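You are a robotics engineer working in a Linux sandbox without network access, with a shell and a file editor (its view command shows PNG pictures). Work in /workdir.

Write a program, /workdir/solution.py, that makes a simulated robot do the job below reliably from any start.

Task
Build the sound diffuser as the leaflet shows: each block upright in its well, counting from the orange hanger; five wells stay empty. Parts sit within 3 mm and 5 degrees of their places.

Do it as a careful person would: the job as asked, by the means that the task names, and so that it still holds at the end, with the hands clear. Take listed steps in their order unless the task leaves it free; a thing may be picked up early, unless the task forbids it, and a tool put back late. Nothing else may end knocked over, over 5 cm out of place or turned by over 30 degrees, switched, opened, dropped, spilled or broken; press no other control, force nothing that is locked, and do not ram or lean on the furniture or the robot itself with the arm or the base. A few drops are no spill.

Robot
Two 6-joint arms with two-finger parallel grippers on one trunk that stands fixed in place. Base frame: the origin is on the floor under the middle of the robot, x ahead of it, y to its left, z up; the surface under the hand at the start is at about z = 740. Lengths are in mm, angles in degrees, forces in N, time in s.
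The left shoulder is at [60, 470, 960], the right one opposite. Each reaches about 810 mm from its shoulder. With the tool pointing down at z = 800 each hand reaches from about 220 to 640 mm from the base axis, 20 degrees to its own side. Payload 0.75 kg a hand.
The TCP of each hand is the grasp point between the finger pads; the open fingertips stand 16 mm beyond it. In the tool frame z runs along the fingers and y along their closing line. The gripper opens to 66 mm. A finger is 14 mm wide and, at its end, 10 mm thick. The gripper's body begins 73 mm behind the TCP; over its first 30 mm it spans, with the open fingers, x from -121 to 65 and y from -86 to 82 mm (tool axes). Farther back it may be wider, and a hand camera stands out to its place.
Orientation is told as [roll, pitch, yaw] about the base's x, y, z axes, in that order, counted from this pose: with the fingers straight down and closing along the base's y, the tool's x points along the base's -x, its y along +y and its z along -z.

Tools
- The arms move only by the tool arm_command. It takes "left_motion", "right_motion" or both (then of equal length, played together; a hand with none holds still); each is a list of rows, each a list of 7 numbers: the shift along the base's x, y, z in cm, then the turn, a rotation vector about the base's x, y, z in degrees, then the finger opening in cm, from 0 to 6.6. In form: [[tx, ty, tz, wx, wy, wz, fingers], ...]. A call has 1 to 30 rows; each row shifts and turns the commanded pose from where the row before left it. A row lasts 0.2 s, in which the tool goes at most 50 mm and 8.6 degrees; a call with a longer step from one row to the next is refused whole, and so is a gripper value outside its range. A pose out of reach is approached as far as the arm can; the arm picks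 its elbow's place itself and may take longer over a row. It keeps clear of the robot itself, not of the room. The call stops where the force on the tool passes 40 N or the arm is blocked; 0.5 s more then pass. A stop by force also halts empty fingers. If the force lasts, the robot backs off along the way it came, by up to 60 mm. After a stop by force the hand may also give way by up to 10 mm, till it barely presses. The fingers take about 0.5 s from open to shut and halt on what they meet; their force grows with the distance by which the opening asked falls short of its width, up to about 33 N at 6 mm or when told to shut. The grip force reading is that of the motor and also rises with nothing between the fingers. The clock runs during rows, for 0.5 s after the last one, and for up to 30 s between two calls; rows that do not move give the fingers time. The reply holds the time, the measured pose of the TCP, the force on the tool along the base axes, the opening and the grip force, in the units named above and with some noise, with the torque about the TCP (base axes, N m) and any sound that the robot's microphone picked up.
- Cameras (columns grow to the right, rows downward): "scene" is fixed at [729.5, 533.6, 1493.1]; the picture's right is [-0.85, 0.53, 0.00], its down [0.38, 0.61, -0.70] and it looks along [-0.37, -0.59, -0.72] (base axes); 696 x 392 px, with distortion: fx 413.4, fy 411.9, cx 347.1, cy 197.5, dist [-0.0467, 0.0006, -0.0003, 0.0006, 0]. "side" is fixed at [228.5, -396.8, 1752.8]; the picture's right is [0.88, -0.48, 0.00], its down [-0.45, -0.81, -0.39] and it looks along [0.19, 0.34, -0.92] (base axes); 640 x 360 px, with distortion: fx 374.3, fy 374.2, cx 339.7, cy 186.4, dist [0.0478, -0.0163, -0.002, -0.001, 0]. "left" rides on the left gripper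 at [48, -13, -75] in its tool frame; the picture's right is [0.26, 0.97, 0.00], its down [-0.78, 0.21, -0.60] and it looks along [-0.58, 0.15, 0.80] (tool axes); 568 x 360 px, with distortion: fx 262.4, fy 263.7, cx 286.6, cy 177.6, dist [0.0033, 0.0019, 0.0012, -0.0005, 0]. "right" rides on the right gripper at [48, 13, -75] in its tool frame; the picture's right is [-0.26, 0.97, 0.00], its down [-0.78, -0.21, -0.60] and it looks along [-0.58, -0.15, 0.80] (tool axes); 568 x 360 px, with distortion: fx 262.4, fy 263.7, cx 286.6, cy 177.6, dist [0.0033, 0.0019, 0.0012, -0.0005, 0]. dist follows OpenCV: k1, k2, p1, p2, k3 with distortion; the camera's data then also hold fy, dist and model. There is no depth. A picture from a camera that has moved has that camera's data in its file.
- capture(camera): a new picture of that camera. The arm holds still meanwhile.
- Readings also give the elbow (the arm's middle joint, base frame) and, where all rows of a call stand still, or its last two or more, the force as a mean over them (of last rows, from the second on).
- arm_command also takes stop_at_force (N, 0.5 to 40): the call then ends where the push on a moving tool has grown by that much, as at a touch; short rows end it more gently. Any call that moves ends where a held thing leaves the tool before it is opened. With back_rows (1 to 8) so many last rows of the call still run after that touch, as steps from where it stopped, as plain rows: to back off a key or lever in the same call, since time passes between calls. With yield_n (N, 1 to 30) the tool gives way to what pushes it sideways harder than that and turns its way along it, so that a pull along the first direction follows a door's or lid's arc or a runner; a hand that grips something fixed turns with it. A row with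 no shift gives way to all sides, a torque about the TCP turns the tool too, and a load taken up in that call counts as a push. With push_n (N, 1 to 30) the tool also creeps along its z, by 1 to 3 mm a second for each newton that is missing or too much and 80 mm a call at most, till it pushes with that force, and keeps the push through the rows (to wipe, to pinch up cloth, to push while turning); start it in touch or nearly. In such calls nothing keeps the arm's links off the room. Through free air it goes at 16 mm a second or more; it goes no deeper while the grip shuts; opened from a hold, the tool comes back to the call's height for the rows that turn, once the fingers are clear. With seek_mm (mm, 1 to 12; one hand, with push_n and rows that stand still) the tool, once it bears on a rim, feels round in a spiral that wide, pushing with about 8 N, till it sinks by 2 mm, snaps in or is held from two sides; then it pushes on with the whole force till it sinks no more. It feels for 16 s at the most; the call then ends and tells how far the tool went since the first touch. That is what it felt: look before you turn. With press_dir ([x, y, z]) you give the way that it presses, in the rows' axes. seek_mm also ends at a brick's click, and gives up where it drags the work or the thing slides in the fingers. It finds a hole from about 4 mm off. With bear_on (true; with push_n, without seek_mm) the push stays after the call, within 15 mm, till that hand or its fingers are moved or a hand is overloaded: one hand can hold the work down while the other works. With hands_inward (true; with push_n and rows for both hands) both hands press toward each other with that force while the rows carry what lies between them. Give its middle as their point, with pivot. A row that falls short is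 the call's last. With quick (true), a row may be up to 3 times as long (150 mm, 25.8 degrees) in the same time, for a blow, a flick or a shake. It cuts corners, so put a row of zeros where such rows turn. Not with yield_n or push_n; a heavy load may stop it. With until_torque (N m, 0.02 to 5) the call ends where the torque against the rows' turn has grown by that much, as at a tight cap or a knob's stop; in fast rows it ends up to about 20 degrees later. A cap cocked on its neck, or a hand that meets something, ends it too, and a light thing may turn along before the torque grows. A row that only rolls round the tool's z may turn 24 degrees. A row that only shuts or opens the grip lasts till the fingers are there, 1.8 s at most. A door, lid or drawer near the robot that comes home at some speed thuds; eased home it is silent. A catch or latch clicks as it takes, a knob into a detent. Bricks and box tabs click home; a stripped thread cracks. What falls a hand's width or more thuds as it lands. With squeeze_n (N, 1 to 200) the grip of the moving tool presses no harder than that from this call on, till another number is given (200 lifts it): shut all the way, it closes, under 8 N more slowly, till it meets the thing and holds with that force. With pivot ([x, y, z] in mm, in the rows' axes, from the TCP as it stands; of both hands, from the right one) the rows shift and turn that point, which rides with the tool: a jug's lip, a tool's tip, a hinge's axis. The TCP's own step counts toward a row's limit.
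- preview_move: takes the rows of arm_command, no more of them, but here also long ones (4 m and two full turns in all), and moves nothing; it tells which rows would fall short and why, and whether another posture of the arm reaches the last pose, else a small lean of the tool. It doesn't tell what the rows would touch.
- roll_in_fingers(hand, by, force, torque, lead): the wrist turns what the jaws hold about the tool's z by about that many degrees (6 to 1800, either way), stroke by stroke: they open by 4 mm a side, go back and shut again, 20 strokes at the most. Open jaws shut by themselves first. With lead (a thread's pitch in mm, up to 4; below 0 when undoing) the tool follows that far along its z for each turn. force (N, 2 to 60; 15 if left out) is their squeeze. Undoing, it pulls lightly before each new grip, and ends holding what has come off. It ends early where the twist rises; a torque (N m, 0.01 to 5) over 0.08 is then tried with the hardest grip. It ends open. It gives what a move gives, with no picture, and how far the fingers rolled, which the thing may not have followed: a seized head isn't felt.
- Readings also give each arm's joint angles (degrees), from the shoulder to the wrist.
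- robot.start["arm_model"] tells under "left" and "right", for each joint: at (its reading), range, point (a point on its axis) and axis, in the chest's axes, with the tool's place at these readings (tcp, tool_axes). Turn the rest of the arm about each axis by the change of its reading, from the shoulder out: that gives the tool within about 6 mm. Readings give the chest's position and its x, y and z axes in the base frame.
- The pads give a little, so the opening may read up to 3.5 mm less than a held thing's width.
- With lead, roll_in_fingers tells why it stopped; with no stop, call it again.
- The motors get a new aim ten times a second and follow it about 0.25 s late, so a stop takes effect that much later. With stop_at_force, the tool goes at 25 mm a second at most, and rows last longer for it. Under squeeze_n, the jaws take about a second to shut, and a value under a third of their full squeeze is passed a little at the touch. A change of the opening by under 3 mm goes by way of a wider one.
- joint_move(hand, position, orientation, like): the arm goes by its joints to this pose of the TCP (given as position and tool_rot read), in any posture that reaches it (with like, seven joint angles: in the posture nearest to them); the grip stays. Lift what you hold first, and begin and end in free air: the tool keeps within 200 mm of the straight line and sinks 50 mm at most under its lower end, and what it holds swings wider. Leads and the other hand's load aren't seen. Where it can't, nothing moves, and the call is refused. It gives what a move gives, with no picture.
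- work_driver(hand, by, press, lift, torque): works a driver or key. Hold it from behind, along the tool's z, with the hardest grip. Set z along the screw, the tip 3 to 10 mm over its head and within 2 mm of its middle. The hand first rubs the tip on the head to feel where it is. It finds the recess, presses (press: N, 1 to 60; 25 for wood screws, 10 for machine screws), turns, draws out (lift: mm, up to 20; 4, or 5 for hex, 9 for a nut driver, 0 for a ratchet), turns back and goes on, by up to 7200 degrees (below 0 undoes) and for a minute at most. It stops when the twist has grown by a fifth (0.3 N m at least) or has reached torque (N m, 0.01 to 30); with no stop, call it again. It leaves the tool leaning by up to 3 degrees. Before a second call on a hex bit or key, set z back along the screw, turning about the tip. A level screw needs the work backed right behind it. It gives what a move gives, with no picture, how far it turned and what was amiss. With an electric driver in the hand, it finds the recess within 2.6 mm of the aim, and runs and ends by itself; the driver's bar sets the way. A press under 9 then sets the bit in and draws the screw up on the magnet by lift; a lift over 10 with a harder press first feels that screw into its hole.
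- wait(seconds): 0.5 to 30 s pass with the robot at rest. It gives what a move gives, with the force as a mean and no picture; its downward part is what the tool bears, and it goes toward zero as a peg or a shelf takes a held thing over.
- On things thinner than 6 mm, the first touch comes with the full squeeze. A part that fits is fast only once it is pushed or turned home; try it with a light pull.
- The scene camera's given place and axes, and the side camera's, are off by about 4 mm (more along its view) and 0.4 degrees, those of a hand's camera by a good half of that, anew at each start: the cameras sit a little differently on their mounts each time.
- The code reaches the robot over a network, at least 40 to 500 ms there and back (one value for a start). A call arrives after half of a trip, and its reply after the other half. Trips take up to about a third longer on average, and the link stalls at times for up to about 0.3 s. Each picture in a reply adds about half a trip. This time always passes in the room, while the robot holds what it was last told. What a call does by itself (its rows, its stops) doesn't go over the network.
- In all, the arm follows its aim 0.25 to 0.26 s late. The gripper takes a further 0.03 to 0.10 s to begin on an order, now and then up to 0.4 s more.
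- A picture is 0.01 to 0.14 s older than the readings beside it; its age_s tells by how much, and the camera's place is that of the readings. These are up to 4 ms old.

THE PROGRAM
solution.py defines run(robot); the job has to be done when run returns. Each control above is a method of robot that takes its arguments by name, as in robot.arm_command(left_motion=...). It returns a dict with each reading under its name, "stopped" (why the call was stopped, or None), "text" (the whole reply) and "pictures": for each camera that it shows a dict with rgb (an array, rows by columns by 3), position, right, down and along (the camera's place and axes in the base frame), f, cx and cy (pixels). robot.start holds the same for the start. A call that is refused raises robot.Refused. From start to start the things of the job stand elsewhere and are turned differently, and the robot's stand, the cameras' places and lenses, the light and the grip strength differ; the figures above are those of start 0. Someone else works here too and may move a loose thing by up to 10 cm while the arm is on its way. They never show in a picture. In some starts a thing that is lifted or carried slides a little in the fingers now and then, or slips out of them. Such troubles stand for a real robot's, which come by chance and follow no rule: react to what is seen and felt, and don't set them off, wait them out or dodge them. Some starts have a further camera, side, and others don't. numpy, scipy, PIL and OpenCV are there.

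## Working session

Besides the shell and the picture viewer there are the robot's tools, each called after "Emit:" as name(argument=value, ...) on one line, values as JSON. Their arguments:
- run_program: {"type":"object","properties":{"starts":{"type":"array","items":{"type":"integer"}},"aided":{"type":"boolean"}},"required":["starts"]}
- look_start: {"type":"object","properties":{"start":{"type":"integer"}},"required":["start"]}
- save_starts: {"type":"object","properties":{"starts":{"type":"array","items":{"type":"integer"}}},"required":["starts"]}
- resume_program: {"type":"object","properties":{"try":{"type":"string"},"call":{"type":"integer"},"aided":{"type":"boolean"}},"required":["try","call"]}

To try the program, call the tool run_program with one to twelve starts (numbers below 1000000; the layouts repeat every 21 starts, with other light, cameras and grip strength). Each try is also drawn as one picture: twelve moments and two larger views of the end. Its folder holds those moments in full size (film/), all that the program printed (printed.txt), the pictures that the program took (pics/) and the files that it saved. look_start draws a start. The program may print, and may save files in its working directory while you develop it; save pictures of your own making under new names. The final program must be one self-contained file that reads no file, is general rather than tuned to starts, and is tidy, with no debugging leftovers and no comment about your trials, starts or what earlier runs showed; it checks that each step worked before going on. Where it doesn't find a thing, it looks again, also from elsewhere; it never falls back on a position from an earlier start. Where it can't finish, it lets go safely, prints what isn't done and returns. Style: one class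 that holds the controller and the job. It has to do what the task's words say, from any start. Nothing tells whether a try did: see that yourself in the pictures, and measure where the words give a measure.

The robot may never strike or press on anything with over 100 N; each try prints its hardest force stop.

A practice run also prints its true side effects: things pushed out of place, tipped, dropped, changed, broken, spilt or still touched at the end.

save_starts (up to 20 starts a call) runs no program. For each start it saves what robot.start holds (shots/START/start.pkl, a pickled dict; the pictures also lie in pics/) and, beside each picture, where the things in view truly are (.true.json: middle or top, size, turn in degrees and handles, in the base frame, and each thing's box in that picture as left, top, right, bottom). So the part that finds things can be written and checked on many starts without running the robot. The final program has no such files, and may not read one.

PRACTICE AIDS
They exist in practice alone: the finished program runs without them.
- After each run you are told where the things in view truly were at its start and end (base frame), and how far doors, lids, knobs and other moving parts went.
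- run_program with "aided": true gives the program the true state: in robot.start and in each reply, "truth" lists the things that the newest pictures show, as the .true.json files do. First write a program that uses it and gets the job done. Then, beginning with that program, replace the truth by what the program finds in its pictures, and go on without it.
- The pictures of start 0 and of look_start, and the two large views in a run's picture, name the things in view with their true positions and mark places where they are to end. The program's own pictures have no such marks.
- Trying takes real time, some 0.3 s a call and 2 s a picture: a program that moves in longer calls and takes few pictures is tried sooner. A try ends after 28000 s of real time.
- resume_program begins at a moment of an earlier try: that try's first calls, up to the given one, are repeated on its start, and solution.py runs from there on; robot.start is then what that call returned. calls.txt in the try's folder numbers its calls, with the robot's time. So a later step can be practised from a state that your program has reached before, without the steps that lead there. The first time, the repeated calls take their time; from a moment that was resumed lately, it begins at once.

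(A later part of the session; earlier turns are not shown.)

```bash
cd /workdir/dev; cat src/b_vision.py
```

```text
# ------------------------------------------------------------------------------------------------------ vision

def camera_pose(picture):
    u, _, vt = np.linalg.svd(np.array([picture['right'], picture['down'], picture['along']], float).T)
    return pose(picture['position'], u @ vt)


def undistorted(picture):
    lens = np.array([[picture['f'], 0, picture['cx']], [0, picture.get('fy', picture['f']), picture['cy']], [0, 0, 1]])
    rgb = np.ascontiguousarray(picture['rgb'])
    maps = cv2.initUndistortRectifyMap(lens, np.array(picture.get('dist', [0] * 5), float), None, lens,
                                       rgb.shape[1::-1], cv2.CV_32FC1)
    return cv2.remap(rgb, *maps, cv2.INTER_CUBIC, borderMode=cv2.BORDER_REPLICATE), lens


def to_pixels(view, local):
    return local[..., :2] / np.maximum(local[..., 2:], 1.0) * np.diag(view.lens)[:2] + view.lens[:2, 2]


def project(view, points):
    return to_pixels(view, (points - view.pose[:3, 3]) @ view.pose[:3, :3])


def sample(image, pixels, outside=None):
    """Interpolated values of an image; with outside, the nearest values and that one beyond the border."""
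    flat = np.clip(pixels, -1e4, 1e4).reshape(-1, 2).astype(np.float32)
    padded = np.r_[flat, np.zeros((1024 - len(flat) % 1024, 2), np.float32)].reshape(-1, 1024, 2)
    if outside is None:
        values = cv2.remap(image, padded, None, cv2.INTER_LINEAR, borderMode=cv2.BORDER_REPLICATE)
    else:
        values = cv2.remap(image, padded, None, cv2.INTER_NEAREST, borderValue=outside)
    return values.reshape((-1,) + image.shape[2:])[:len(flat)].reshape(pixels.shape[:-1] + image.shape[2:])


def on_map(layer, points):
    return sample(layer.astype(np.float32), ((points[..., :2] - GRID[0, 0, :2]) / CELL)[..., ::-1])


def disc(radius):
    return cv2.getStructuringElement(cv2.MORPH_ELLIPSE, (2 * int(radius / CELL) + 1,) * 2)


def paint(image, view, points, value):
    """Fills the outline of a convex body."""
    hull = cv2.convexHull(np.round(np.clip(project(view, points), -2e4, 2e4) * 8).astype(np.int32))
    cv2.fillConvexPoly(image, hull, value, shift=3)


def log_colours(rgb):
    return np.log(cv2.GaussianBlur(rgb.astype(np.float32), (0, 0), 0.8) + 3)


def mat_samples(rgb):
    colours = log_colours(rgb)[::4, ::4].reshape(-1, 3)
    red, green, blue = colours.T
    return colours[(red < green - 0.04) & (blue < green - 0.05) & (green > 3.6) & (green < 5.3)]


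def classify(rgb, mat):
    """Labels each pixel by its colour relative to that of the green mat."""
    colours = log_colours(rgb) - mat
    light = colours[..., 1]
    red, blue = colours[..., 0] - light, colours[..., 2] - light
    labels = np.full(light.shape, OTHER, np.uint8)
    labels[(abs(red) < 0.13) & (abs(blue) < 0.15) & (light < 0.45)] = MAT
    labels[(light < -0.9) | ((red > 0.13) & (blue > -0.15) & (light < 0.05))] = LABEL['black']
    labels[(blue < -0.33) & (red > 0) & (red < 0.6)] = LABEL['yellow']
    labels[(red > 0.6) & (blue > -0.38)] = LABEL['red']
    labels[(blue > 0.25) & (blue > red + 0.2)] = LABEL['blue']
    return labels


def hidden_by(eye, points, blocks):
    """Which points lie behind one of the blocks."""
    hidden = np.zeros(len(points), bool)
    for block in blocks:
        back, half = inv(block.pose), half_size(block.colour) + 1.0
        start = carry(back, [eye])
        way = carry(back, points) - start + 1e-9
        near, far = (-np.sign(way) * half - start) / way, (np.sign(way) * half - start) / way
        hidden |= np.maximum(near.max(1), 0) < np.minimum(far.min(1), 1)
    return hidden


def lattice_edges(eye):
    """Points on the edges of the frame's walls that show from eye, their tangents and their ways toward the dark."""
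    axis, line, face, cell, along, low = np.array(list(product(
        (0, 1), np.arange(-2.5, 3), (-1, 1), range(-2, 3), np.array([-0.28, 0, 0.28]) * PITCH, (0, 1)))).T
    across, tangent = np.eye(3)[axis.astype(int)], np.eye(3)[1 - axis.astype(int)]
    points = across * (line * PITCH + face * WALL / 2)[:, None] + tangent * (cell * PITCH + along)[:, None]
    points[:, 2] = -DEPTH * low
    rise = (eye - points) * DEPTH / (eye - points)[:, 2:]
    out = (rise * across).sum(1) * face
    sharp = np.linalg.norm(eye - points, axis=1) * np.hypot(out, DEPTH) / DEPTH < 280
    floor_shows = (abs(line + 0.1 * face) < 2.5) & (out > 2.5) & (out < 35) & (abs((rise * tangent).sum(1) + along) < 17)
    keep = np.where(low, floor_shows, sharp | (out > 0))
    return points[keep], tangent[keep], (across * (face * (1 - 2 * low))[:, None])[keep], np.ones(keep.sum(), bool)


def block_edges(half, eye):
    """Points on a block's rounded edges that show from eye, their tangents, their ways outward, and which are on the outline."""
    parts = []
    for axis, a, b in product(range(3), (-1, 1), (-1, 1)):
        tangent, first, second = np.roll(np.eye(3), -axis, 0) * [[1], [a], [b]]
        centre = (first + second) * (half - SHRINK - ROUNDING)
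        shown = [(eye - centre) @ face > ROUNDING for face in (first, second)]
        if any(shown):
            bulge = first + second if all(shown) else np.cross(tangent, eye - centre)
            bulge = bulge / np.linalg.norm(bulge) * np.sign(bulge @ (first + second))
            along = np.linspace(3 - half[axis], half[axis] - 3, int(half[axis] / 1.5))[:, None]
            common = np.r_[tangent, first - second if all(shown) else bulge, not all(shown)]
            parts.append(np.c_[centre + ROUNDING * bulge + along * tangent, np.tile(common, (len(along), 1))])
    table = np.concatenate(parts)
    return table[:, :3], table[:, 3:6], table[:, 6:9], table[:, 9] > 0


def edge_sites(view, frame, edges, others):
    """Where a body's edges should be in a picture, leaving out those that are hidden."""
    points, tangents, ways, outline = edges(carry(inv(frame), [view.pose[:3, 3]])[0])
    world = carry(frame, points)
    pixels = project(view, world)
    tangent = project(view, carry(frame, points + 0.5 * tangents)) - pixels
    normal = tangent[:, ::-1] * [-1, 1] / (np.linalg.norm(tangent, axis=1, keepdims=True) + 1e-9)
    normal *= np.sign(((project(view, carry(frame, points + 0.5 * ways)) - pixels) * normal).sum(1, keepdims=True))
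    keep = ((world - view.pose[:3, 3]) @ view.pose[:3, 2] > 15) & (sample(view.labels, pixels, HIDDEN) != HIDDEN)
    keep[keep] = ~hidden_by(view.pose[:3, 3], world[keep], others)
    return points[keep], pixels[keep], normal[keep], outline[keep]


def edge_offsets(image, pixels, normal, reach):
    """Offset and strength of the strongest edge across each site: a fall in a grey image, any step in a coloured one."""
    steps = np.arange(-reach - 1, reach + 1.01, 0.5)
    grid = (pixels[:, None, None] + normal[:, None, None] * steps[:, None, None]
            + (normal[:, ::-1] * [-1, 1])[:, None, None] * np.arange(-2, 3)[:, None])
    slope = -2 * gaussian_filter1d(sample(image, grid).mean(2), 1.2, axis=1, order=1, mode='nearest')
    if slope.ndim == 3:
        slope = np.linalg.norm(slope, axis=2)
    best, rows = slope[:, 2:-2].argmax(1) + 2, np.arange(len(slope))
    before, peak, after = slope[rows, best - 1], slope[rows, best], slope[rows, best + 1]
    offset = steps[best] + 0.5 * np.clip(0.5 * (before - after) / np.minimum(before - 2 * peak + after, -1e-6), -1, 1)
    return offset, peak * ((peak >= before) & (peak >= after))


def align(frame, spread, edges, views, stages, others):
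    """Fits a body's pose to its edges in the views.

    spread is the doubt about frame along and about its own axes. Each stage is (one image per view, reach in pixels,
    strength of a clear edge). Bright things look a little larger than they are, so that is fitted as well.
    """
    prior, back, swell = np.diag(1 / np.r_[spread, 0.5] ** 2), inv(frame), 0.0
    fit = Record(pose=frame, cov=np.diag(np.square(spread)), shown=0, matched=0)
    for images, reach, clear in stages:
        sites, fit.shown, fit.matched = [], 0, 0
        for view, image in zip(views, images):
            points, pixels, normal, outline = edge_sites(view, fit.pose, edges, others)
            use = outline | (image.ndim == 3)
            if use.any():
                offset, strength = edge_offsets(image, pixels[use], normal[use], reach)
                sites.append((view, points[use], normal[use], (pixels[use] * normal[use]).sum(1) + offset,
                              np.minimum(strength / clear, 1) * (strength > clear / 4), outline[use]))
        if not sites:
            return fit
        weight, outline = (np.concatenate([site[k] for site in sites]) for k in (4, 5))
        for _ in range(4):
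            frames = fit.pose @ twist_pose(np.r_[np.zeros((1, 6)), 0.01 * np.eye(6)])
            gaps = np.concatenate([found - (project(view, carry(frames, points)) * normal).sum(-1)
                                   for view, points, normal, found, _, _ in sites], 1)
            gap, slope = gaps[0] - swell * outline, np.c_[(gaps[0] - gaps[1:]).T / 0.01, outline]
            trust = weight / (1 + (4 * gap / reach) ** 2) / 0.6 ** 2
            cov = np.linalg.inv(slope.T @ (slope * trust[:, None]) + prior)
            step = cov @ (slope.T @ (trust * gap) - prior @ np.r_[pose_twist(back @ fit.pose), swell])
            fit.pose, fit.cov, swell = fit.pose @ twist_pose(step[:6]), cov[:6, :6], swell + step[6]
        fit.shown, fit.matched = len(gap), int(((abs(gap) < 0.8) & (weight > 0)).sum())
    return fit


def frame_from_above(view):
    """Best match of the empty frame in a fixed camera's picture: score and pose."""
    cell, span = 2.0, 75
    xs, ys = np.arange(150, 820, cell), np.arange(-450, 450, cell)
    plan = sample(view.rgb.min(2).astype(np.float32), project(view, np.dstack([*np.meshgrid(xs, ys, indexing='ij'),
                                                                              np.full((len(xs), len(ys)), RIM)])))
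    grid = np.dstack(np.meshgrid(*[np.arange(-span, span + 1) * cell] * 2, indexing='ij'))
    best = (-1.0, None)
    for yaw in np.arange(-44, 46, 2.0):
        local = grid @ spin(2, yaw)[:2, :2]
        off_wall = abs(local % PITCH - PITCH / 2).min(2)
        template = (abs(local).max(2) < 2.5 * PITCH + WALL / 2) * (0.6 + np.exp(-off_wall ** 2 / 8))
        _, score, _, (j, i) = cv2.minMaxLoc(cv2.matchTemplate(plan, template.astype(np.float32), cv2.TM_CCOEFF_NORMED))
        if score > best[0]:
            best = (score, pose((xs[i + span], ys[j + span], RIM), spin(2, yaw)))
    return best


def lattice_lines(*places):
    return PITCH * np.array([(place, along)[::order] + (0,) for order, place, along
                             in product((1, -1), places, np.arange(-2.25, 2.5, 0.5))])


def search_lattice(view, frame, cov, blocks, rng):
    """Rough pose of the frame and the blocks in it in a hand's picture, by a narrowing random search within the doubt cov."""
    grey = cv2.GaussianBlur(view.rgb.min(2).astype(np.float32), (0, 0), 0.7)
    ridges = cv2.morphologyEx(grey, cv2.MORPH_TOPHAT, np.ones((9, 9), np.uint8)) * (view.labels == OTHER)
    ridges = np.minimum(ridges / (np.percentile(ridges[view.labels == OTHER], 85) + 1), 1).astype(np.float32)
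    pale = (view.labels == OTHER).astype(np.float32) - (view.labels == MAT)
    cues = [(ridges, lattice_lines(*np.arange(-2.5, 3))), (pale, lattice_lines(-2.3, 2.3)), (-pale, lattice_lines(-2.75, 2.75))]
    cues = [(image, points[~hidden_by(view.pose[:3, 3], carry(frame, points), blocks)]) for image, points in cues]
    for block in blocks:
        top = carry(inv(frame) @ block.pose, box_corners((13, 13, HEIGHT[block.colour] / 2))[1::2])
        cues.append((2 * (view.labels == LABEL[block.colour]).astype(np.float32), top))
    root, eye = np.linalg.cholesky(cov), inv(view.pose)
    best = np.zeros((1, 6))
    for scale, count, keep, blur, share in ((1.2, 4000, 30, 6, 0), (0.3, 100, 30, 3, 1), (0.15, 100, 20, 2, 2),
                                            (0.08, 100, 10, 1.5, 3), (0.04, 100, 3, 1, 4), (0.015, 100, 1, 1, 4)):
        tries = (best[:, None] + scale * rng.normal(size=(len(best), count, 6))).reshape(-1, 6)
        local = eye @ frame @ twist_pose(tries @ root.T)
        scores = [sample(cv2.GaussianBlur(image, (0, 0), blur), to_pixels(view, carry(local, points))).sum(1) for image, points in cues]
        best = tries[np.argsort(0.5 * (tries ** 2).sum(1) - share * scores[0] - sum(scores[1:]))[:keep]]
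    return frame @ twist_pose(best[0] @ root.T)


def fit_lattice(view, frame, spread, others):
    grey = [view.rgb.mean(2, dtype=np.float32)]
    return align(frame, spread, lattice_edges, [view], [(grey, reach, 15) for reach in (4, 2.5, 1.5, 1.5)], others)


def outline_votes(block, views, others):
    """How many points on a block's outline the pictures bear out, and how many they speak against."""
    own, agree, deny = LABEL[block.colour], 0, 0.0
    for view in views:
        _, pixels, normal, outline = edge_sites(view, block.pose, partial(block_edges, half_size(block.colour)), others)
        inner, outer = (sample(view.labels, (pixels + step * normal)[outline], HIDDEN) for step in (-2.5, 2.5))
        agree += ((inner == own) & (outer != own)).sum()
        deny += ((inner == MAT) | (inner == OTHER)).sum() + 0.3 * ((inner != HIDDEN) & ((inner != own) | (outer == own))).sum()
    return agree, deny


def fit_block(block, spread, views, others, reaches=(6, 3)):
    """Fits a block to its colour's outline within these reaches, then to its edges; sure tells if the pictures bear it out."""
    half, own = half_size(block.colour), LABEL[block.colour]
    masks = [cv2.GaussianBlur((view.labels == own).astype(np.float32), (0, 0), 0.7) for view in views]
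    colours = [np.sqrt(view.rgb.astype(np.float32)) for view in views]
    stages = [(masks, reach, 0.25) for reach in reaches] or [(colours, 5, 0.6), (colours, 3, 0.6)]
    fit = align(block.pose, spread, partial(block_edges, half), views, stages + [(colours, 2, 0.6), (colours, 1.5, 0.6)], others)
    labels = []
    for view in views:
        inner = carry(fit.pose, edge_sites(view, fit.pose, partial(block_edges, half), others)[0] * (1 - 3 / half))
        labels += list(sample(view.labels, project(view, inner[~hidden_by(view.pose[:3, 3], inner, others)]), HIDDEN))
    labels = np.array(labels)
    fit.coloured = (labels == own).sum() / max((labels != HIDDEN).sum(), 1)  #DBG
    fit.sure = (labels == own).sum() > 0.55 * (labels != HIDDEN).sum() and fit.matched > max(12, 0.5 * fit.shown)
    return fit


def fit_held(block, spread, view, others, rng):
    """Fits a block between the fingers where it should be and, unless its edges match well there, from other starts too."""
    ends, best = box_corners(half_size(block.colour) * [0, 0, 1]), None
    for attempt in range(14):
        doubt = np.multiply(spread, [1, 0, 1, 0, 1, 0]) * min(attempt, 2)
        start = Record(colour=block.colour, pose=block.pose @ twist_pose(doubt * rng.normal(size=6)))
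        fit = fit_block(start, np.maximum(spread, doubt), [view], others, (12, 6, 3) if attempt % 2 else ())
        fit.slide = np.linalg.norm(carry(fit.pose - block.pose, ends), axis=1).max()
        fit.score = fit.matched / (fit.shown + 3) - 0.015 * fit.slide
        if best is None or fit.score > best.score + 0.04:
            best = fit
        if best.matched > 0.8 * best.shown:
            break
    best.attempt = attempt  #DBG
    best.sure = best.matched > max(15, 0.62 * best.shown)
    return best


def sees(view, point, margin=0):
    local = (point - view.pose[:3, 3]) @ view.pose[:3, :3]
    pixel = to_pixels(view, local)
    return local[2] > 15 and (pixel > -margin).all() and (pixel < np.add(view.labels.shape[::-1], margin)).all()


def worth_of(colour):
    """How much each label speaks for a block of this colour."""
    worth = np.zeros(HIDDEN + 1, np.float32)
    worth[[LABEL[colour], MAT, OTHER]] = 1, -2, -1
    return worth


def likely_places(views, colour, heights, allowed, count):
    """Places on the map where most pictures show this colour at all these heights."""
    levels = []
    for z in heights:
        labels = np.array([sample(view.labels, project(view, GRID[allowed] + [0, 0, z]), HIDDEN) for view in views])
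        levels.append(worth_of(colour)[labels].sum(0) / ((labels != HIDDEN).sum(0) + 1.5))
    score = np.zeros(allowed.shape, np.float32)
    score[allowed] = np.min(levels, 0) + levels[-1]
    score = cv2.blur(score, (7, 7))
    for _ in range(count):
        best = GRID[np.unravel_index(score.argmax(), score.shape)]
        if score.max() < 0.1:
            break
        yield best + [0, 0, np.mean(heights)]
        score[np.linalg.norm(GRID - best, axis=2) < 30] = -1


def nearest_views(views, point):
    return sorted((view for view in views if sees(view, point)), key=lambda view: np.linalg.norm(view.pose[:3, 3] - point))[:10]


def likeness(views, colour, poses):
    """How well the pictures' colours agree with a block at each of these poses."""
    probes = np.array([way for way in product((-1, 0, 1), repeat=3) if any(way[:2])]) * (half_size(colour) - 2)
    return sum(worth_of(colour)[sample(view.labels, project(view, carry(poses, probes)), HIDDEN)].sum(1) for view in views)


def fitted(colour, start, spread, views, others):
    block = Record(colour=colour, pose=start, well=None, spread=spread)
    block.pose = fit_block(block, spread, views, others).pose
    block.votes = outline_votes(block, views, others)
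    return block


def find_standing(views, colour, place, others):
    """The upright block that fits the pictures best near a place."""
    centre = np.r_[place[:2], TABLE + HEIGHT[colour] / 2]
    views = nearest_views(views, centre)
    tries = twist_pose([(*(centre + (x, y, 0)), 0, 0, yaw) for x, y, yaw in product(*[np.arange(-8, 9, 2)] * 2, range(0, 90, 10))])
    return fitted(colour, tries[likeness(views, colour, tries).argmax()], STANDING, views, others)


def find_fallen(views, colour, place, others, rng):
    """The block in any pose that fits the pictures best near a place, by a narrowing random search."""
    views = nearest_views(views, place)
    lying = rng.random(3000) < 0.75
    best = pose(place + np.outer(~lying, (0, 0, HEIGHT[colour] - WIDTH)) / 2, spin(2, rng.uniform(0, 180, 3000)) @ spin(1, 90.0 * lying))
    for scale, count, keep in ((10, 2, 30), (5, 100, 20), (3, 100, 10), (1.5, 100, 3), (0.8, 100, 1)):
        tries = (best[:, None] @ twist_pose(scale * rng.normal(size=(len(best) * count, 6))).reshape(-1, count, 4, 4)).reshape(-1, 4, 4)
        tries = tries[carry(tries, box_corners(half_size(colour)))[..., 2].min(1) > TABLE - 2 - scale]
        best = tries[np.argsort(-likeness(views, colour, tries))[:keep]]
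    return fitted(colour, best[0], FALLEN, views, others)
```

```bash
cd /workdir/dev; cat src/c_class.py
```

```text
# --------------------------------------------------------------------------------------------------- the robot

class DiffuserBuilder:
    """Controls both arms and does the job. A step that goes wrong raises RuntimeError, and build() recovers from it."""

    def __init__(self, robot):
        self.robot = robot
        self.rng = np.random.default_rng(0)
        self.frame = None
        self.blocks = []
        self.mat = None
        self.ground = np.full(GRID.shape[:2], TABLE)
        self.votes = self.room = np.zeros(GRID.shape[:2])
        self.mat_colours = {name: [mat_samples(picture['rgb'])] for name, picture in robot.start['pictures'].items()}
        self.arms = {}
        for name, side in SIDE.items():
            arm = self.arms[name] = Record(
                name=name, side=side, shoulder=np.array([60.0, -470.0 * side, 960.0]), errors=np.zeros(len(ERROR_SPREAD)),
                error_cov=np.diag(ERROR_SPREAD ** 2), sightings=[], held=None, opening=OPEN, command=None, parked=False,
                drag=np.zeros(6), lead=np.array([0, 0.35, 0.55, 0, 0, 0]))
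            self.note(arm, robot.start)
            arm.mount = inv(arm.read) @ camera_pose(robot.start['pictures'][name])

    # ------------------------------------------------------------------------------------------------ moving

    def note(self, arm, reply):
        """Keeps an arm's readings."""
        arm.gap = reply[arm.name + '_finger_gap']
        arm.force = np.array(reply[arm.name + '_force'])
        arm.q = np.delete(np.array(reply[arm.name + '_joint angles'], float), 2) * [arm.side, 1, 1, arm.side, 1, arm.side]
        rot = Rotation.from_euler('xyz', reply[arm.name + '_tool_rot'], degrees=True).as_matrix() @ DOWN
        self.note_pose(arm, pose(reply[arm.name + '_position'], rot))

    def note_pose(self, arm, read):
        """Keeps the tool's pose as it is read, and sharpens the joint angles with it."""
        steps = jacobian(arm.shoulder, arm.q, read)
        arm.q = arm.q + np.linalg.solve(steps.T @ steps + np.eye(6), steps.T @ pose_twist(inv(forward(arm.shoulder, arm.q)) @ read))
        arm.read = read
        if arm.held is not None:
            arm.held.pose = self.tool(arm) @ arm.grip

    @staticmethod
    def load(arm):
        return 0.0 if arm.held is None else 0.6e-6 * WIDTH ** 2 * HEIGHT[arm.held.colour]

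    def tool(self, arm):
        """The tool's true pose."""
        return correction(arm.shoulder, arm.errors, arm.q, self.load(arm)) @ arm.read

    def joints_for(self, arm, tool):
        """The readings at which the tool truly has these poses, drawn in toward the shoulder where they are out of reach."""
        tool = inv(foot(arm.shoulder, arm.errors)) @ tool
        wrist = tool[..., :3, 3] - tool[..., :3, 2] * HAND
        share = np.sqrt((REACH ** 2 - wrist[..., 2:] ** 2) / (wrist[..., :2] ** 2).sum(-1, keepdims=True))
        tool[..., :2, 3] -= np.maximum(1 - share, 0) * wrist[..., :2]
        true = backward(0, tool)
        return true - joint_errors(arm.errors, true - arm.errors[:6], self.load(arm))

    @staticmethod
    def strain(arm, tool):
        """How awkward these poses are for the arm; infinite where it cannot take them."""
        tool = inv(foot(arm.shoulder, arm.errors)) @ tool
        wrist = tool[..., :3, 3] - tool[..., :3, 2] * HAND
        q, stretch = backward(0, tool) - arm.errors[:6], np.linalg.norm(wrist, axis=-1)
        able = ((stretch < REACH - 2) & (np.hypot(wrist[..., 0], wrist[..., 1]) > 170)
                & (q > [-100, -60, 10, -100, 20, -160]).all(-1) & (q < [100, 69.5, 150, 100, 118, 160]).all(-1))
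        strain = 0.6 * np.maximum((stretch - 540) / 60, 0) ** 4 + 0.5 * np.maximum((abs(q[..., 5]) - 80) / 60, 0) ** 2
        return np.where(able, strain, np.inf)

    def orders_for(self, arm, q):
        """The joint orders that hold the soft joints at q against gravity and friction."""
        return q + SAG * gravity(q, self.load(arm)) + FRICTION * arm.drag + arm.lead

    def send(self, arm, commands):
        """Plays commanded poses, one a row, splitting steps that are too long."""
        rows, last = [], arm.command
        for command in commands:
            turn = pose_twist(command @ inv(last))[3:]
            shift = command[:3, 3] - last[:3, 3]
            count = int(max(np.linalg.norm(shift) / 48, np.linalg.norm(turn) / 8.3)) + 1
            rows += [np.r_[shift / 10 / count, turn / count, arm.opening / 10].round(8).tolist()] * count
            last = command
        arm.parked = False
        for first in range(0, len(rows), 30):
            reply = self.robot.arm_command(**{arm.name + '_motion': rows[first:first + 30]})
            self.note(arm, reply)
            servo(self, arm, rows[first:first + 30], last, reply)  #DBG
            if reply['stopped'] or 'out of reach' in reply['text']:
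                arm.command = arm.read
                raise RuntimeError(f"the {arm.name} arm fell short: {reply['stopped'] or 'out of reach'}")
        arm.command = last

    def follow(self, arm, start, path, learn):
        """Moves through joint readings, leading each joint by its friction, and learns from where it ends."""
        orders, before = [], start
        for q in path:
            moving = (abs(q - before) > 0.002) & (abs(path[-1] - start) + abs(path[-1] - before) > 0.1)
            arm.drag = np.where(moving, np.sign(q - before), arm.drag)
            orders.append(self.orders_for(arm, q))
            before = q
        self.send(arm, forward(arm.shoulder, np.array(orders)))
        arm.lead = arm.lead + learn * np.clip(path[-1] - arm.q, -0.6, 0.6)

    def glide(self, arm, *tools, step=10.0, learn=0.3):
        """Goes straight through true poses, by about step mm a row."""
        way = self.tool(arm)[None]
        for tool in tools:
            twist = pose_twist(inv(way[-1]) @ tool)
            count = int(max(np.linalg.norm(twist[:3]) / step, np.linalg.norm(twist[3:]) / 2)) + 3
            way = np.r_[way, between(way[-1], tool, eased(count))]
        path = self.joints_for(arm, way)
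        self.follow(arm, path[0], path[1:], learn)

    def shift(self, arm, *steps):
        """Plain shifts of the commanded pose, the finest moves there are as long as no heavy joint turns back."""
        commands = [arm.command]
        for step in steps:
            commands += list(pose(np.outer(eased(int(np.linalg.norm(step) / 2.5) + 2), step)) @ commands[-1])
        self.send(arm, commands[1:])

    def settle(self, arm, tool, point, within, step=10.0, tries=5):
        """Goes straight to a pose and corrects it until a point of the tool's frame is at its place; tells if it is."""
        for attempt in range(tries):
            self.glide(arm, tool, step=step, learn=0.5 if attempt else 0.3)
            now = self.tool(arm)
            miss = (carry(now, [point]) - carry(tool, [point]))[0]
            trace('   settle', miss, pose_twist(now @ inv(tool))[3:], 'F', arm.force)  #DBG
            if np.hypot(*miss[:2]) < within and abs(miss[2]) < 1.5 * within and np.linalg.norm(pose_twist(inv(now) @ tool)[3:]) < within:
                return True
            if miss[2] > 4 and arm.force[2] > 9:
                break
        return False

    def set_fingers(self, arm, opening):
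        arm.opening = opening
        self.send(arm, [arm.command] * 4)

    def jump(self, arm, q):
        """Goes by the joints to q, which makes the commanded pose known."""
        arm.drag = np.zeros(6)
        command = forward(arm.shoulder, self.orders_for(arm, q))
        turn = Rotation.from_matrix(command[:3, :3] @ DOWN).as_euler('xyz', degrees=True)
        like = np.insert(q * [arm.side, 1, 1, arm.side, 1, arm.side], 2, 0)
        self.note(arm, self.robot.joint_move(hand=arm.name, position=command[:3, 3].tolist(),
                                             orientation=turn.tolist(), like=like.tolist()))
        arm.command = command

    def headroom(self, arm, tools):
        """How far the hand and its load are above the travelling height at these poses."""
        points = hand_parts(OPEN).reshape(-1, 3)
        if arm.held is not None:
            points = np.r_[points, carry(arm.grip, box_corners(half_size(arm.held.colour)))]
        points = carry(tools, points)
        return (points[..., 2] - np.maximum(on_map(self.ground, points) + 15, FLOOR)).min(-1)

    def above(self, arm, tool):
        return raised(tool, max(0.0, -self.headroom(arm, tool)))

    def travel(self, arm, tool):
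        """Rises to the travelling height and swings to a pose there, with the other arm out of the way."""
        for other in self.arms.values():
            if other is not arm and not other.parked:
                self.park(other)
        self.swing(arm, tool)

    def swing(self, arm, tool):
        if self.headroom(arm, self.tool(arm)) < -8:
            self.glide(arm, self.above(arm, self.tool(arm)), step=18)
        ends = np.array([arm.q, self.joints_for(arm, tool)])
        wrists = links(ends)[1][:, 3]
        ends = np.c_[ends[:, 0], np.hypot(wrists[:, 0], wrists[:, 1]), wrists[:, 2], ends[:, 3:]]
        count = int((abs(ends[1] - ends[0]) / [3.2, 32, 32, 5.5, 5.5, 5.5]).max() * 1.3) + 3
        way = ends[0] + eased(count)[:, None] * (ends[1] - ends[0])
        for _ in range(3):
            way[:-1, 1] = np.minimum(way[:-1, 1], np.sqrt(REACH ** 2 - way[:-1, 2] ** 2))
            wrists = np.c_[way[:, 1] * np.cos(np.radians(way[:, 0])), way[:, 1] * np.sin(np.radians(way[:, 0])), way[:, 2]]
            path = np.c_[arm_angles(wrists), way[:, 3:]]
            tools = correction(arm.shoulder, arm.errors, path, 0.0) @ forward(arm.shoulder, path)
            way[:-1, 2] -= np.minimum(self.headroom(arm, tools)[:-1], 0)
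        self.follow(arm, arm.q, path, 0.3)

    def park(self, arm):
        target = pose((300, -440 * arm.side, 1050), tool_rot(0, 0))
        if arm.command is not None:
            self.swing(arm, target)
        self.jump(arm, self.joints_for(arm, target))
        arm.parked = True

    def arms_in_turn(self):
        """Both arms, first the one that is at work."""
        return sorted(self.arms.values(), key=lambda arm: arm.parked)

    # ------------------------------------------------------------------------------------------------ looking

    def picture(self, name):
        """A new labelled picture, with the best known pose of its camera."""
        picture = self.robot.capture(camera=name)['pictures'][name]
        rgb, lens = undistorted(picture)
        view = Record(name=name, rgb=rgb, lens=lens, read=camera_pose(picture), pose=camera_pose(picture))
        if len(self.mat_colours[name]) < 8:
            self.mat_colours[name].append(mat_samples(rgb))
        view.labels = classify(rgb, np.median(np.concatenate(self.mat_colours[name]), 0))
        if name in self.arms:
            arm = self.arms[name]
            self.note_pose(arm, view.read @ inv(arm.mount))
            view.q, view.load = arm.q, self.load(arm)
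            view.pose = self.camera(arm, arm.errors, view)
            view.tool = view.pose @ inv(self.mount(arm))
            mask = np.zeros(rgb.shape[:2], np.uint8)
            for side in (-1, 1):
                paint(mask, view, carry(view.tool, (FINGER + [0, arm.gap / 2, 0]) * [1, side, 1]), 1)
            margin = 9 if len(arm.sightings) > 5 else 25
            view.labels[cv2.dilate(mask, np.ones((margin, margin), np.uint8)) > 0] = HIDDEN
        view.labels[:3] = view.labels[-3:] = view.labels[:, :3] = view.labels[:, -3:] = HIDDEN
        keep(self, view)  #DBG
        return view

    @staticmethod
    def mount(arm):
        return arm.mount @ twist_pose(arm.errors[15:])

    @staticmethod
    def camera(arm, errors, view):
        return correction(arm.shoulder, errors, view.q, view.load) @ view.read @ twist_pose(errors[15:])

    def look_at(self, arm, target, yaw, tilt, height, across=0.0):
        """A picture with the target above the fingertips, from the given height of the TCP or as near as the arm gets."""
        tool = self.above(arm, pose((*arm.shoulder[:2], height), tool_rot(yaw, tilt)))
        eye = tool @ self.mount(arm)
        sight = eye[:3, :3] @ [0, -0.3, 1] + across * tool[:3, 1]
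        tool[:2, 3] += target[:2] - eye[:2, 3] - sight[:2] * (target[2] - eye[2, 3]) / sight[2]
        home = arm.shoulder[:2] + [260, 120 * arm.side] + tool[:2, 2] * HAND
        for _ in range(40):
            if np.isfinite(self.strain(arm, tool)) and self.headroom(arm, tool) > -1:
                self.travel(arm, tool)
                return self.picture(arm.name)
            tool[:2, 3] += 0.04 * (home - tool[:2, 3])
        return None

    def sight_frame(self, arm, view):
        """Finds the lattice in a hand's picture and refines the arm's errors with it; tells if it did."""
        nudges = arm.errors + 0.01 * np.eye(len(arm.errors))
        slope = np.array([pose_twist(inv(self.frame) @ self.camera(arm, errors, view) @ inv(view.pose) @ self.frame)
                          for errors in nudges]).T / 0.01
        steps = jacobian(arm.shoulder, view.q, self.frame)
        noise = 0.03 ** 2 * steps @ steps.T + np.diag([0.1] * 3 + [0.02] * 3) ** 2
        doubt = slope @ arm.error_cov @ slope.T + noise
        for attempt in range(4):
            start, spread = self.frame, [2.0] * 3 + [0.7] * 3
            if attempt:
                start = search_lattice(view, self.frame, 2 * doubt + np.diag([2] * 3 + [0.1] * 3), [], self.rng)
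            if attempt or len(arm.sightings) < 6:
                spread = [8.0] * 3 + [4.0] * 3
            fit = fit_lattice(view, start, spread, [])
            miss = pose_twist(inv(self.frame) @ fit.pose)
            if fit.matched > max(50, 0.75 * fit.shown) and miss @ np.linalg.solve(doubt + fit.cov, miss) < 6 ** 2:
                weight = np.linalg.inv(np.linalg.cholesky(fit.cov + noise))
                arm.sightings.append((view.q, view.load, view.read, inv(view.pose) @ fit.pose, weight))
                self.solve_errors(arm)
                return True
        return False

    def solve_errors(self, arm):
        q, load, read, seen, weight = (np.array(column) for column in zip(*arm.sightings))
        views = Record(q=q, load=load, read=read)

        def misses(errors):
            miss = pose_twist(inv(self.frame) @ self.camera(arm, errors, views) @ seen)
            return np.r_[(weight @ miss[..., None]).ravel(), errors / ERROR_SPREAD]

        best = least_squares(misses, arm.errors, x_scale=ERROR_SPREAD, loss='soft_l1' if len(q) > 3 else 'linear',
                             f_scale=2, ftol=1e-4)
        arm.errors, arm.error_cov = best.x, np.linalg.inv(best.jac.T @ best.jac)

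    def calibrate(self, arm):
        """Looks at the empty frame from many postures; returns the views."""
        arm.errors, arm.error_cov, arm.sightings = 0 * arm.errors, np.diag(ERROR_SPREAD ** 2), []
        views = []
        for yaw, tilt, height in CALIBRATION:
            view = self.look_at(arm, self.frame[:3, 3], yaw * arm.side, tilt, height)
            if view is not None:
                self.sight_frame(arm, view)
                views.append(view)
        trace('calibrated', arm.name, len(arm.sightings), len(views), arm.errors)  #DBG
        if len(arm.sightings) < 8:
            raise RuntimeError(f'the {arm.name} camera saw too little of the frame')
        for view in views:
            view.pose = self.camera(arm, arm.errors, view)
        return views

    def find_frame(self):
        """The empty frame's rough pose, from the fixed cameras."""
        for arm in self.arms.values():
            if not arm.parked:
                self.park(arm)
        views = [self.picture(name) for name in self.mat_colours if name not in self.arms]
        return max(map(frame_from_above, views), key=lambda match: match[0])[1]

    def set_up(self):
        """Finds the frame, calibrates both arms on it and surveys the table."""
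        self.frame = self.find_frame()
        views = [view for arm in self.arms.values() for view in self.calibrate(arm)]
        if abs(pose_twist(inv(self.frame) @ self.find_frame())).max() > 12:
            raise RuntimeError('the frame was moved while the arms were calibrated on it')
        ways = self.frame @ SYMMETRIES[:4]
        tabs = carry(ways, FRAME_PARTS['orange'] + box_corners((4, 13, 0)) + [0, 0, 11])
        colours = np.array([sample(view.rgb, project(view, tabs)) for view in views], float)
        self.frame = ways[np.median((-np.diff(colours)).min(-1), axis=(0, 2)).argmax()]
        trace('frame', self.frame[:3, 3], heading(self.frame), np.median((-np.diff(colours)).min(-1), axis=(0, 2)))  #DBG
        self.survey(views)

    def put_frame(self, frame):
        """Takes a new pose of the frame, and of the blocks in it."""
        for block in self.placed():
            block.pose = frame @ inv(self.frame) @ block.pose
        self.frame = frame

    def track_frame(self, view, search):
        """Follows the loose frame, which a touch may shift, in a hand's picture; tells if it showed clearly."""
        before = self.frame
        if search:
            self.put_frame(search_lattice(view, before, np.diag([50, 50, 0.1, 0.01, 0.01, 10]) ** 2, self.placed(), self.rng))
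        fit = fit_lattice(view, self.frame, (3, 3, 0.01, 0.001, 0.001, 1.5), self.blocks)
        self.put_frame(fit.pose)
        rim = carry(self.frame, lattice_lines(-2.4, 2.4))
        labels = sample(view.labels, project(view, rim[~hidden_by(view.pose[:3, 3], rim, self.blocks)]), HIDDEN)
        trace('  frame', pose_twist(inv(before) @ fit.pose)[[0, 1, 5]], fit.matched, fit.shown, np.sqrt(np.diag(fit.cov))[[0, 1, 5]], (labels == MAT).sum(), len(labels))  #DBG
        if fit.matched > max(25, 0.6 * fit.shown) and fit.cov[0, 0] + fit.cov[1, 1] < 0.7 ** 2 and (labels == MAT).sum() < 3:
            return True
        self.put_frame(before)
        return False

    def locate_frame(self, arm):
        """Looks at the frame from one posture after another until it is found."""
        for attempt, (yaw, tilt, across) in enumerate(GLANCES):
            view = self.look_at(arm, self.frame[:3, 3], yaw * arm.side, tilt, 930 if attempt < 2 else 1020, across * arm.side)
            if view is not None:
                if arm.held is not None:
                    self.check_grip(arm, view)
                if self.track_frame(view, search=False) or self.track_frame(view, search=True):
                    return
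        raise RuntimeError('the frame is not to be seen')

    def placed(self):
        return [block for block in self.blocks if block.well is not None]

    def others(self, block):
        return [other for other in self.blocks if other is not block]

    def frame_parts(self):
        return [Record(colour=colour, pose=self.frame @ pose(centre)) for colour, centre in FRAME_PARTS.items()]

    def around(self, block=None):
        """The bodies that may hide a block."""
        return self.others(block) + self.frame_parts()

    def well_of(self, colour, seen):
        """The well of its colour in which a block with this pose is seated, or None."""
        local = inv(self.frame) @ seen
        for well in WELLS[colour]:
            if abs(local - in_well(well, colour))[:3, 3].max() < 4 and abs(local[2, 2]) > np.cos(np.radians(7)):
                return well
        return None

    def off_frame(self, points):
        """How far outside the frame's walls these points are."""
        return abs((points - self.frame[:3, 3]) @ self.frame[:3, :2]).max(-1) - half_size('white')[0]

    def look_round(self):
        """Pictures of the whole table from both hands, from other postures each time."""
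        views, stray = [], 0 if self.mat is None else 30
        for arm in self.arms_in_turn():
            for ahead, aside, yaw, tilt in SURVEY + stray * self.rng.uniform(-1, 1, (len(SURVEY), 4)) * [1, 1, 0.6, 0.2]:
                target = np.array([self.frame[0, 3] + ahead, self.frame[1, 3] / 2 - arm.side * aside, TABLE])
                views.append(self.look_at(arm, target, yaw * arm.side, tilt, 1030))
        return [view for view in views if view is not None]

    def survey(self, views):
        """Finds the loose blocks anew, and looks again while some are missing."""
        self.blocks = self.placed()
        for _ in range(3):
            views = views + self.look_round()
            self.map_table(views)
            self.find_blocks(views)
            self.map_room(views)
            trace('survey', [sum(block.colour == colour for block in self.blocks) for colour in HEIGHT])  #DBG
            dump('survey', (self, views))  #DBG
            if not any(map(self.missing, HEIGHT)):
                return
            views = []

    def missing(self, colour):
        return len(WELLS[colour]) - sum(block.colour == colour for block in self.blocks)

    def map_table(self, views):
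        """Maps where the mat is bare, and the slope of the leaflet and whatever else stands on it behind the frame."""
        bare = sum(sample(view.labels, project(view, GRID), HIDDEN) == MAT for view in views) >= 2
        self.mat = bare if self.mat is None else bare | self.mat
        behind = (GRID[..., 0] > self.frame[0, 3] + 170) & (self.mat.sum(0) > 20)
        covered = cv2.morphologyEx(np.uint8(behind & ~self.mat), cv2.MORPH_OPEN, disc(36))
        self.ground = TABLE + covered * np.minimum(1.6 * CELL * np.cumsum(covered, 0), 280)

    def ground_labels(self, view, points):
        """The labels that a picture shows at points of the table, where the blocks and the frame do not hide them."""
        cover = np.zeros(view.labels.shape, np.uint8)
        for body in self.around():
            paint(cover, view, corners_of(body), 1)
        labels = np.where(cv2.dilate(cover, np.ones((7, 7), np.uint8)), np.uint8(HIDDEN), view.labels)
        return sample(labels, project(view, points), HIDDEN)

    def map_room(self, views):
        """Maps how far each place of the mat is from its border and from things that are no part of the job."""
        labels = np.array([self.ground_labels(view, GRID) for view in views])
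        self.votes = 0.3 * self.votes + (labels == MAT).sum(0) - 1.5 * ((labels != MAT) & (labels != HIDDEN)).sum(0)
        taken = self.off_frame(GRID) < 24
        for block in self.blocks:
            taken |= np.linalg.norm(GRID[..., :2] - block.pose[:2, 3], axis=2) < 34
        self.votes[taken] = np.maximum(self.votes[taken], 1)
        self.room = CELL * cv2.distanceTransform(np.uint8(self.votes > 0), cv2.DIST_L2, 5)

    def find_blocks(self, views):
        """Finds the missing blocks: first those that stand on the table, then any that have fallen."""
        hull = cv2.fillConvexPoly(np.zeros(self.mat.shape, np.uint8), cv2.convexHull(cv2.findNonZero(np.uint8(self.mat))), 1)
        free = (cv2.dilate(hull, disc(16)) > 0) & (self.off_frame(GRID) > 0)
        self.accept(views, [find_standing(views, colour, place, self.around()) for colour, height in HEIGHT.items() if self.missing(colour)
                            for place in likely_places(views, colour, (5, height / 2, height - 4), free, 8)])
        for colour in filter(self.missing, HEIGHT):
            rest = [Record(**{**vars(view), 'labels': view.labels.copy()}) for view in views]
            for view, block in product(rest, self.blocks):
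                if block.colour == colour:
                    paint(view.labels, view, corners_of(block), HIDDEN)
            places = [*likely_places(rest, colour, (8, 28), free, 5),
                      *likely_places(rest, colour, (35, 46), self.off_frame(GRID) < 25, 3)]
            self.accept(views, [find_fallen(rest, colour, place, self.around(), self.rng) for place in places])

    def accept(self, views, candidates):
        """Takes up those of the candidate blocks that the pictures bear out, the best first."""
        for block in sorted(candidates, key=lambda block: 3 * block.votes[1] - block.votes[0]):
            block = fitted(block.colour, block.pose, block.spread, nearest_views(views, block.pose[:3, 3]), self.around())
            core = carry(block.pose, box_corners(half_size(block.colour) - 10))
            apart = all((abs(carry(inv(other.pose), core)) > half_size(other.colour)).any(1).all() for other in self.blocks)
            trace('  found', block.colour, block.pose[:3, 3], block.pose[2, :3], np.int32(block.votes), apart)  #DBG
            if apart and block.votes[0] > max(100, 4 * block.votes[1]) and self.missing(block.colour):
                block.well = self.well_of(block.colour, block.pose)
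                self.blocks.append(block)

    def check_room(self, view, place):
        """Checks that nothing new has come to the table round a place."""
        labels = self.ground_labels(view, GRID[(self.room > 10) & (np.linalg.norm(GRID[..., :2] - place[:2], axis=2) < 130)])
        trace('  strangers', np.isin(labels, list(LABEL.values())).sum(), (labels == OTHER).sum(), (labels == MAT).sum())  #DBG
        if ((labels != MAT) & (labels != HIDDEN)).sum() > 80:
            raise RuntimeError('something on the table has been moved')

    def inspect(self):
        """Looks into the frame from above and notes which wells hold their blocks, the tall ones first."""
        self.locate_frame(self.arms_in_turn()[0])
        views = [self.look_at(arm, self.frame[:3, 3] + (ahead, -arm.side * aside, 0), yaw * arm.side, tilt, 970)
                 for arm in self.arms_in_turn() for ahead, aside, yaw, tilt in INSPECTION]
        views = [view for view in views if view is not None]
        dump('inspect', (self, views))  #DBG
        for colour in reversed(HEIGHT):
            for well in WELLS[colour]:
                rest = [block for block in self.placed() if block.well != well]
                block = Record(colour=colour, well=well, pose=self.frame @ in_well(well, colour), spread=SEATED)
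                fit = fit_block(block, SEATED, views, rest + self.frame_parts(), (4,))
                trace('  inspect', colour, well, pose_twist(inv(block.pose) @ fit.pose), fit.matched, fit.shown, '%.2f' % fit.coloured, 'WAS' * (len(rest) < len(self.placed())), 'IS' * int(fit.sure and self.well_of(colour, fit.pose) == well))  #DBG
                if fit.shown > 30:
                    self.blocks = rest + [block] * bool(fit.sure and self.well_of(colour, fit.pose) == well)
```

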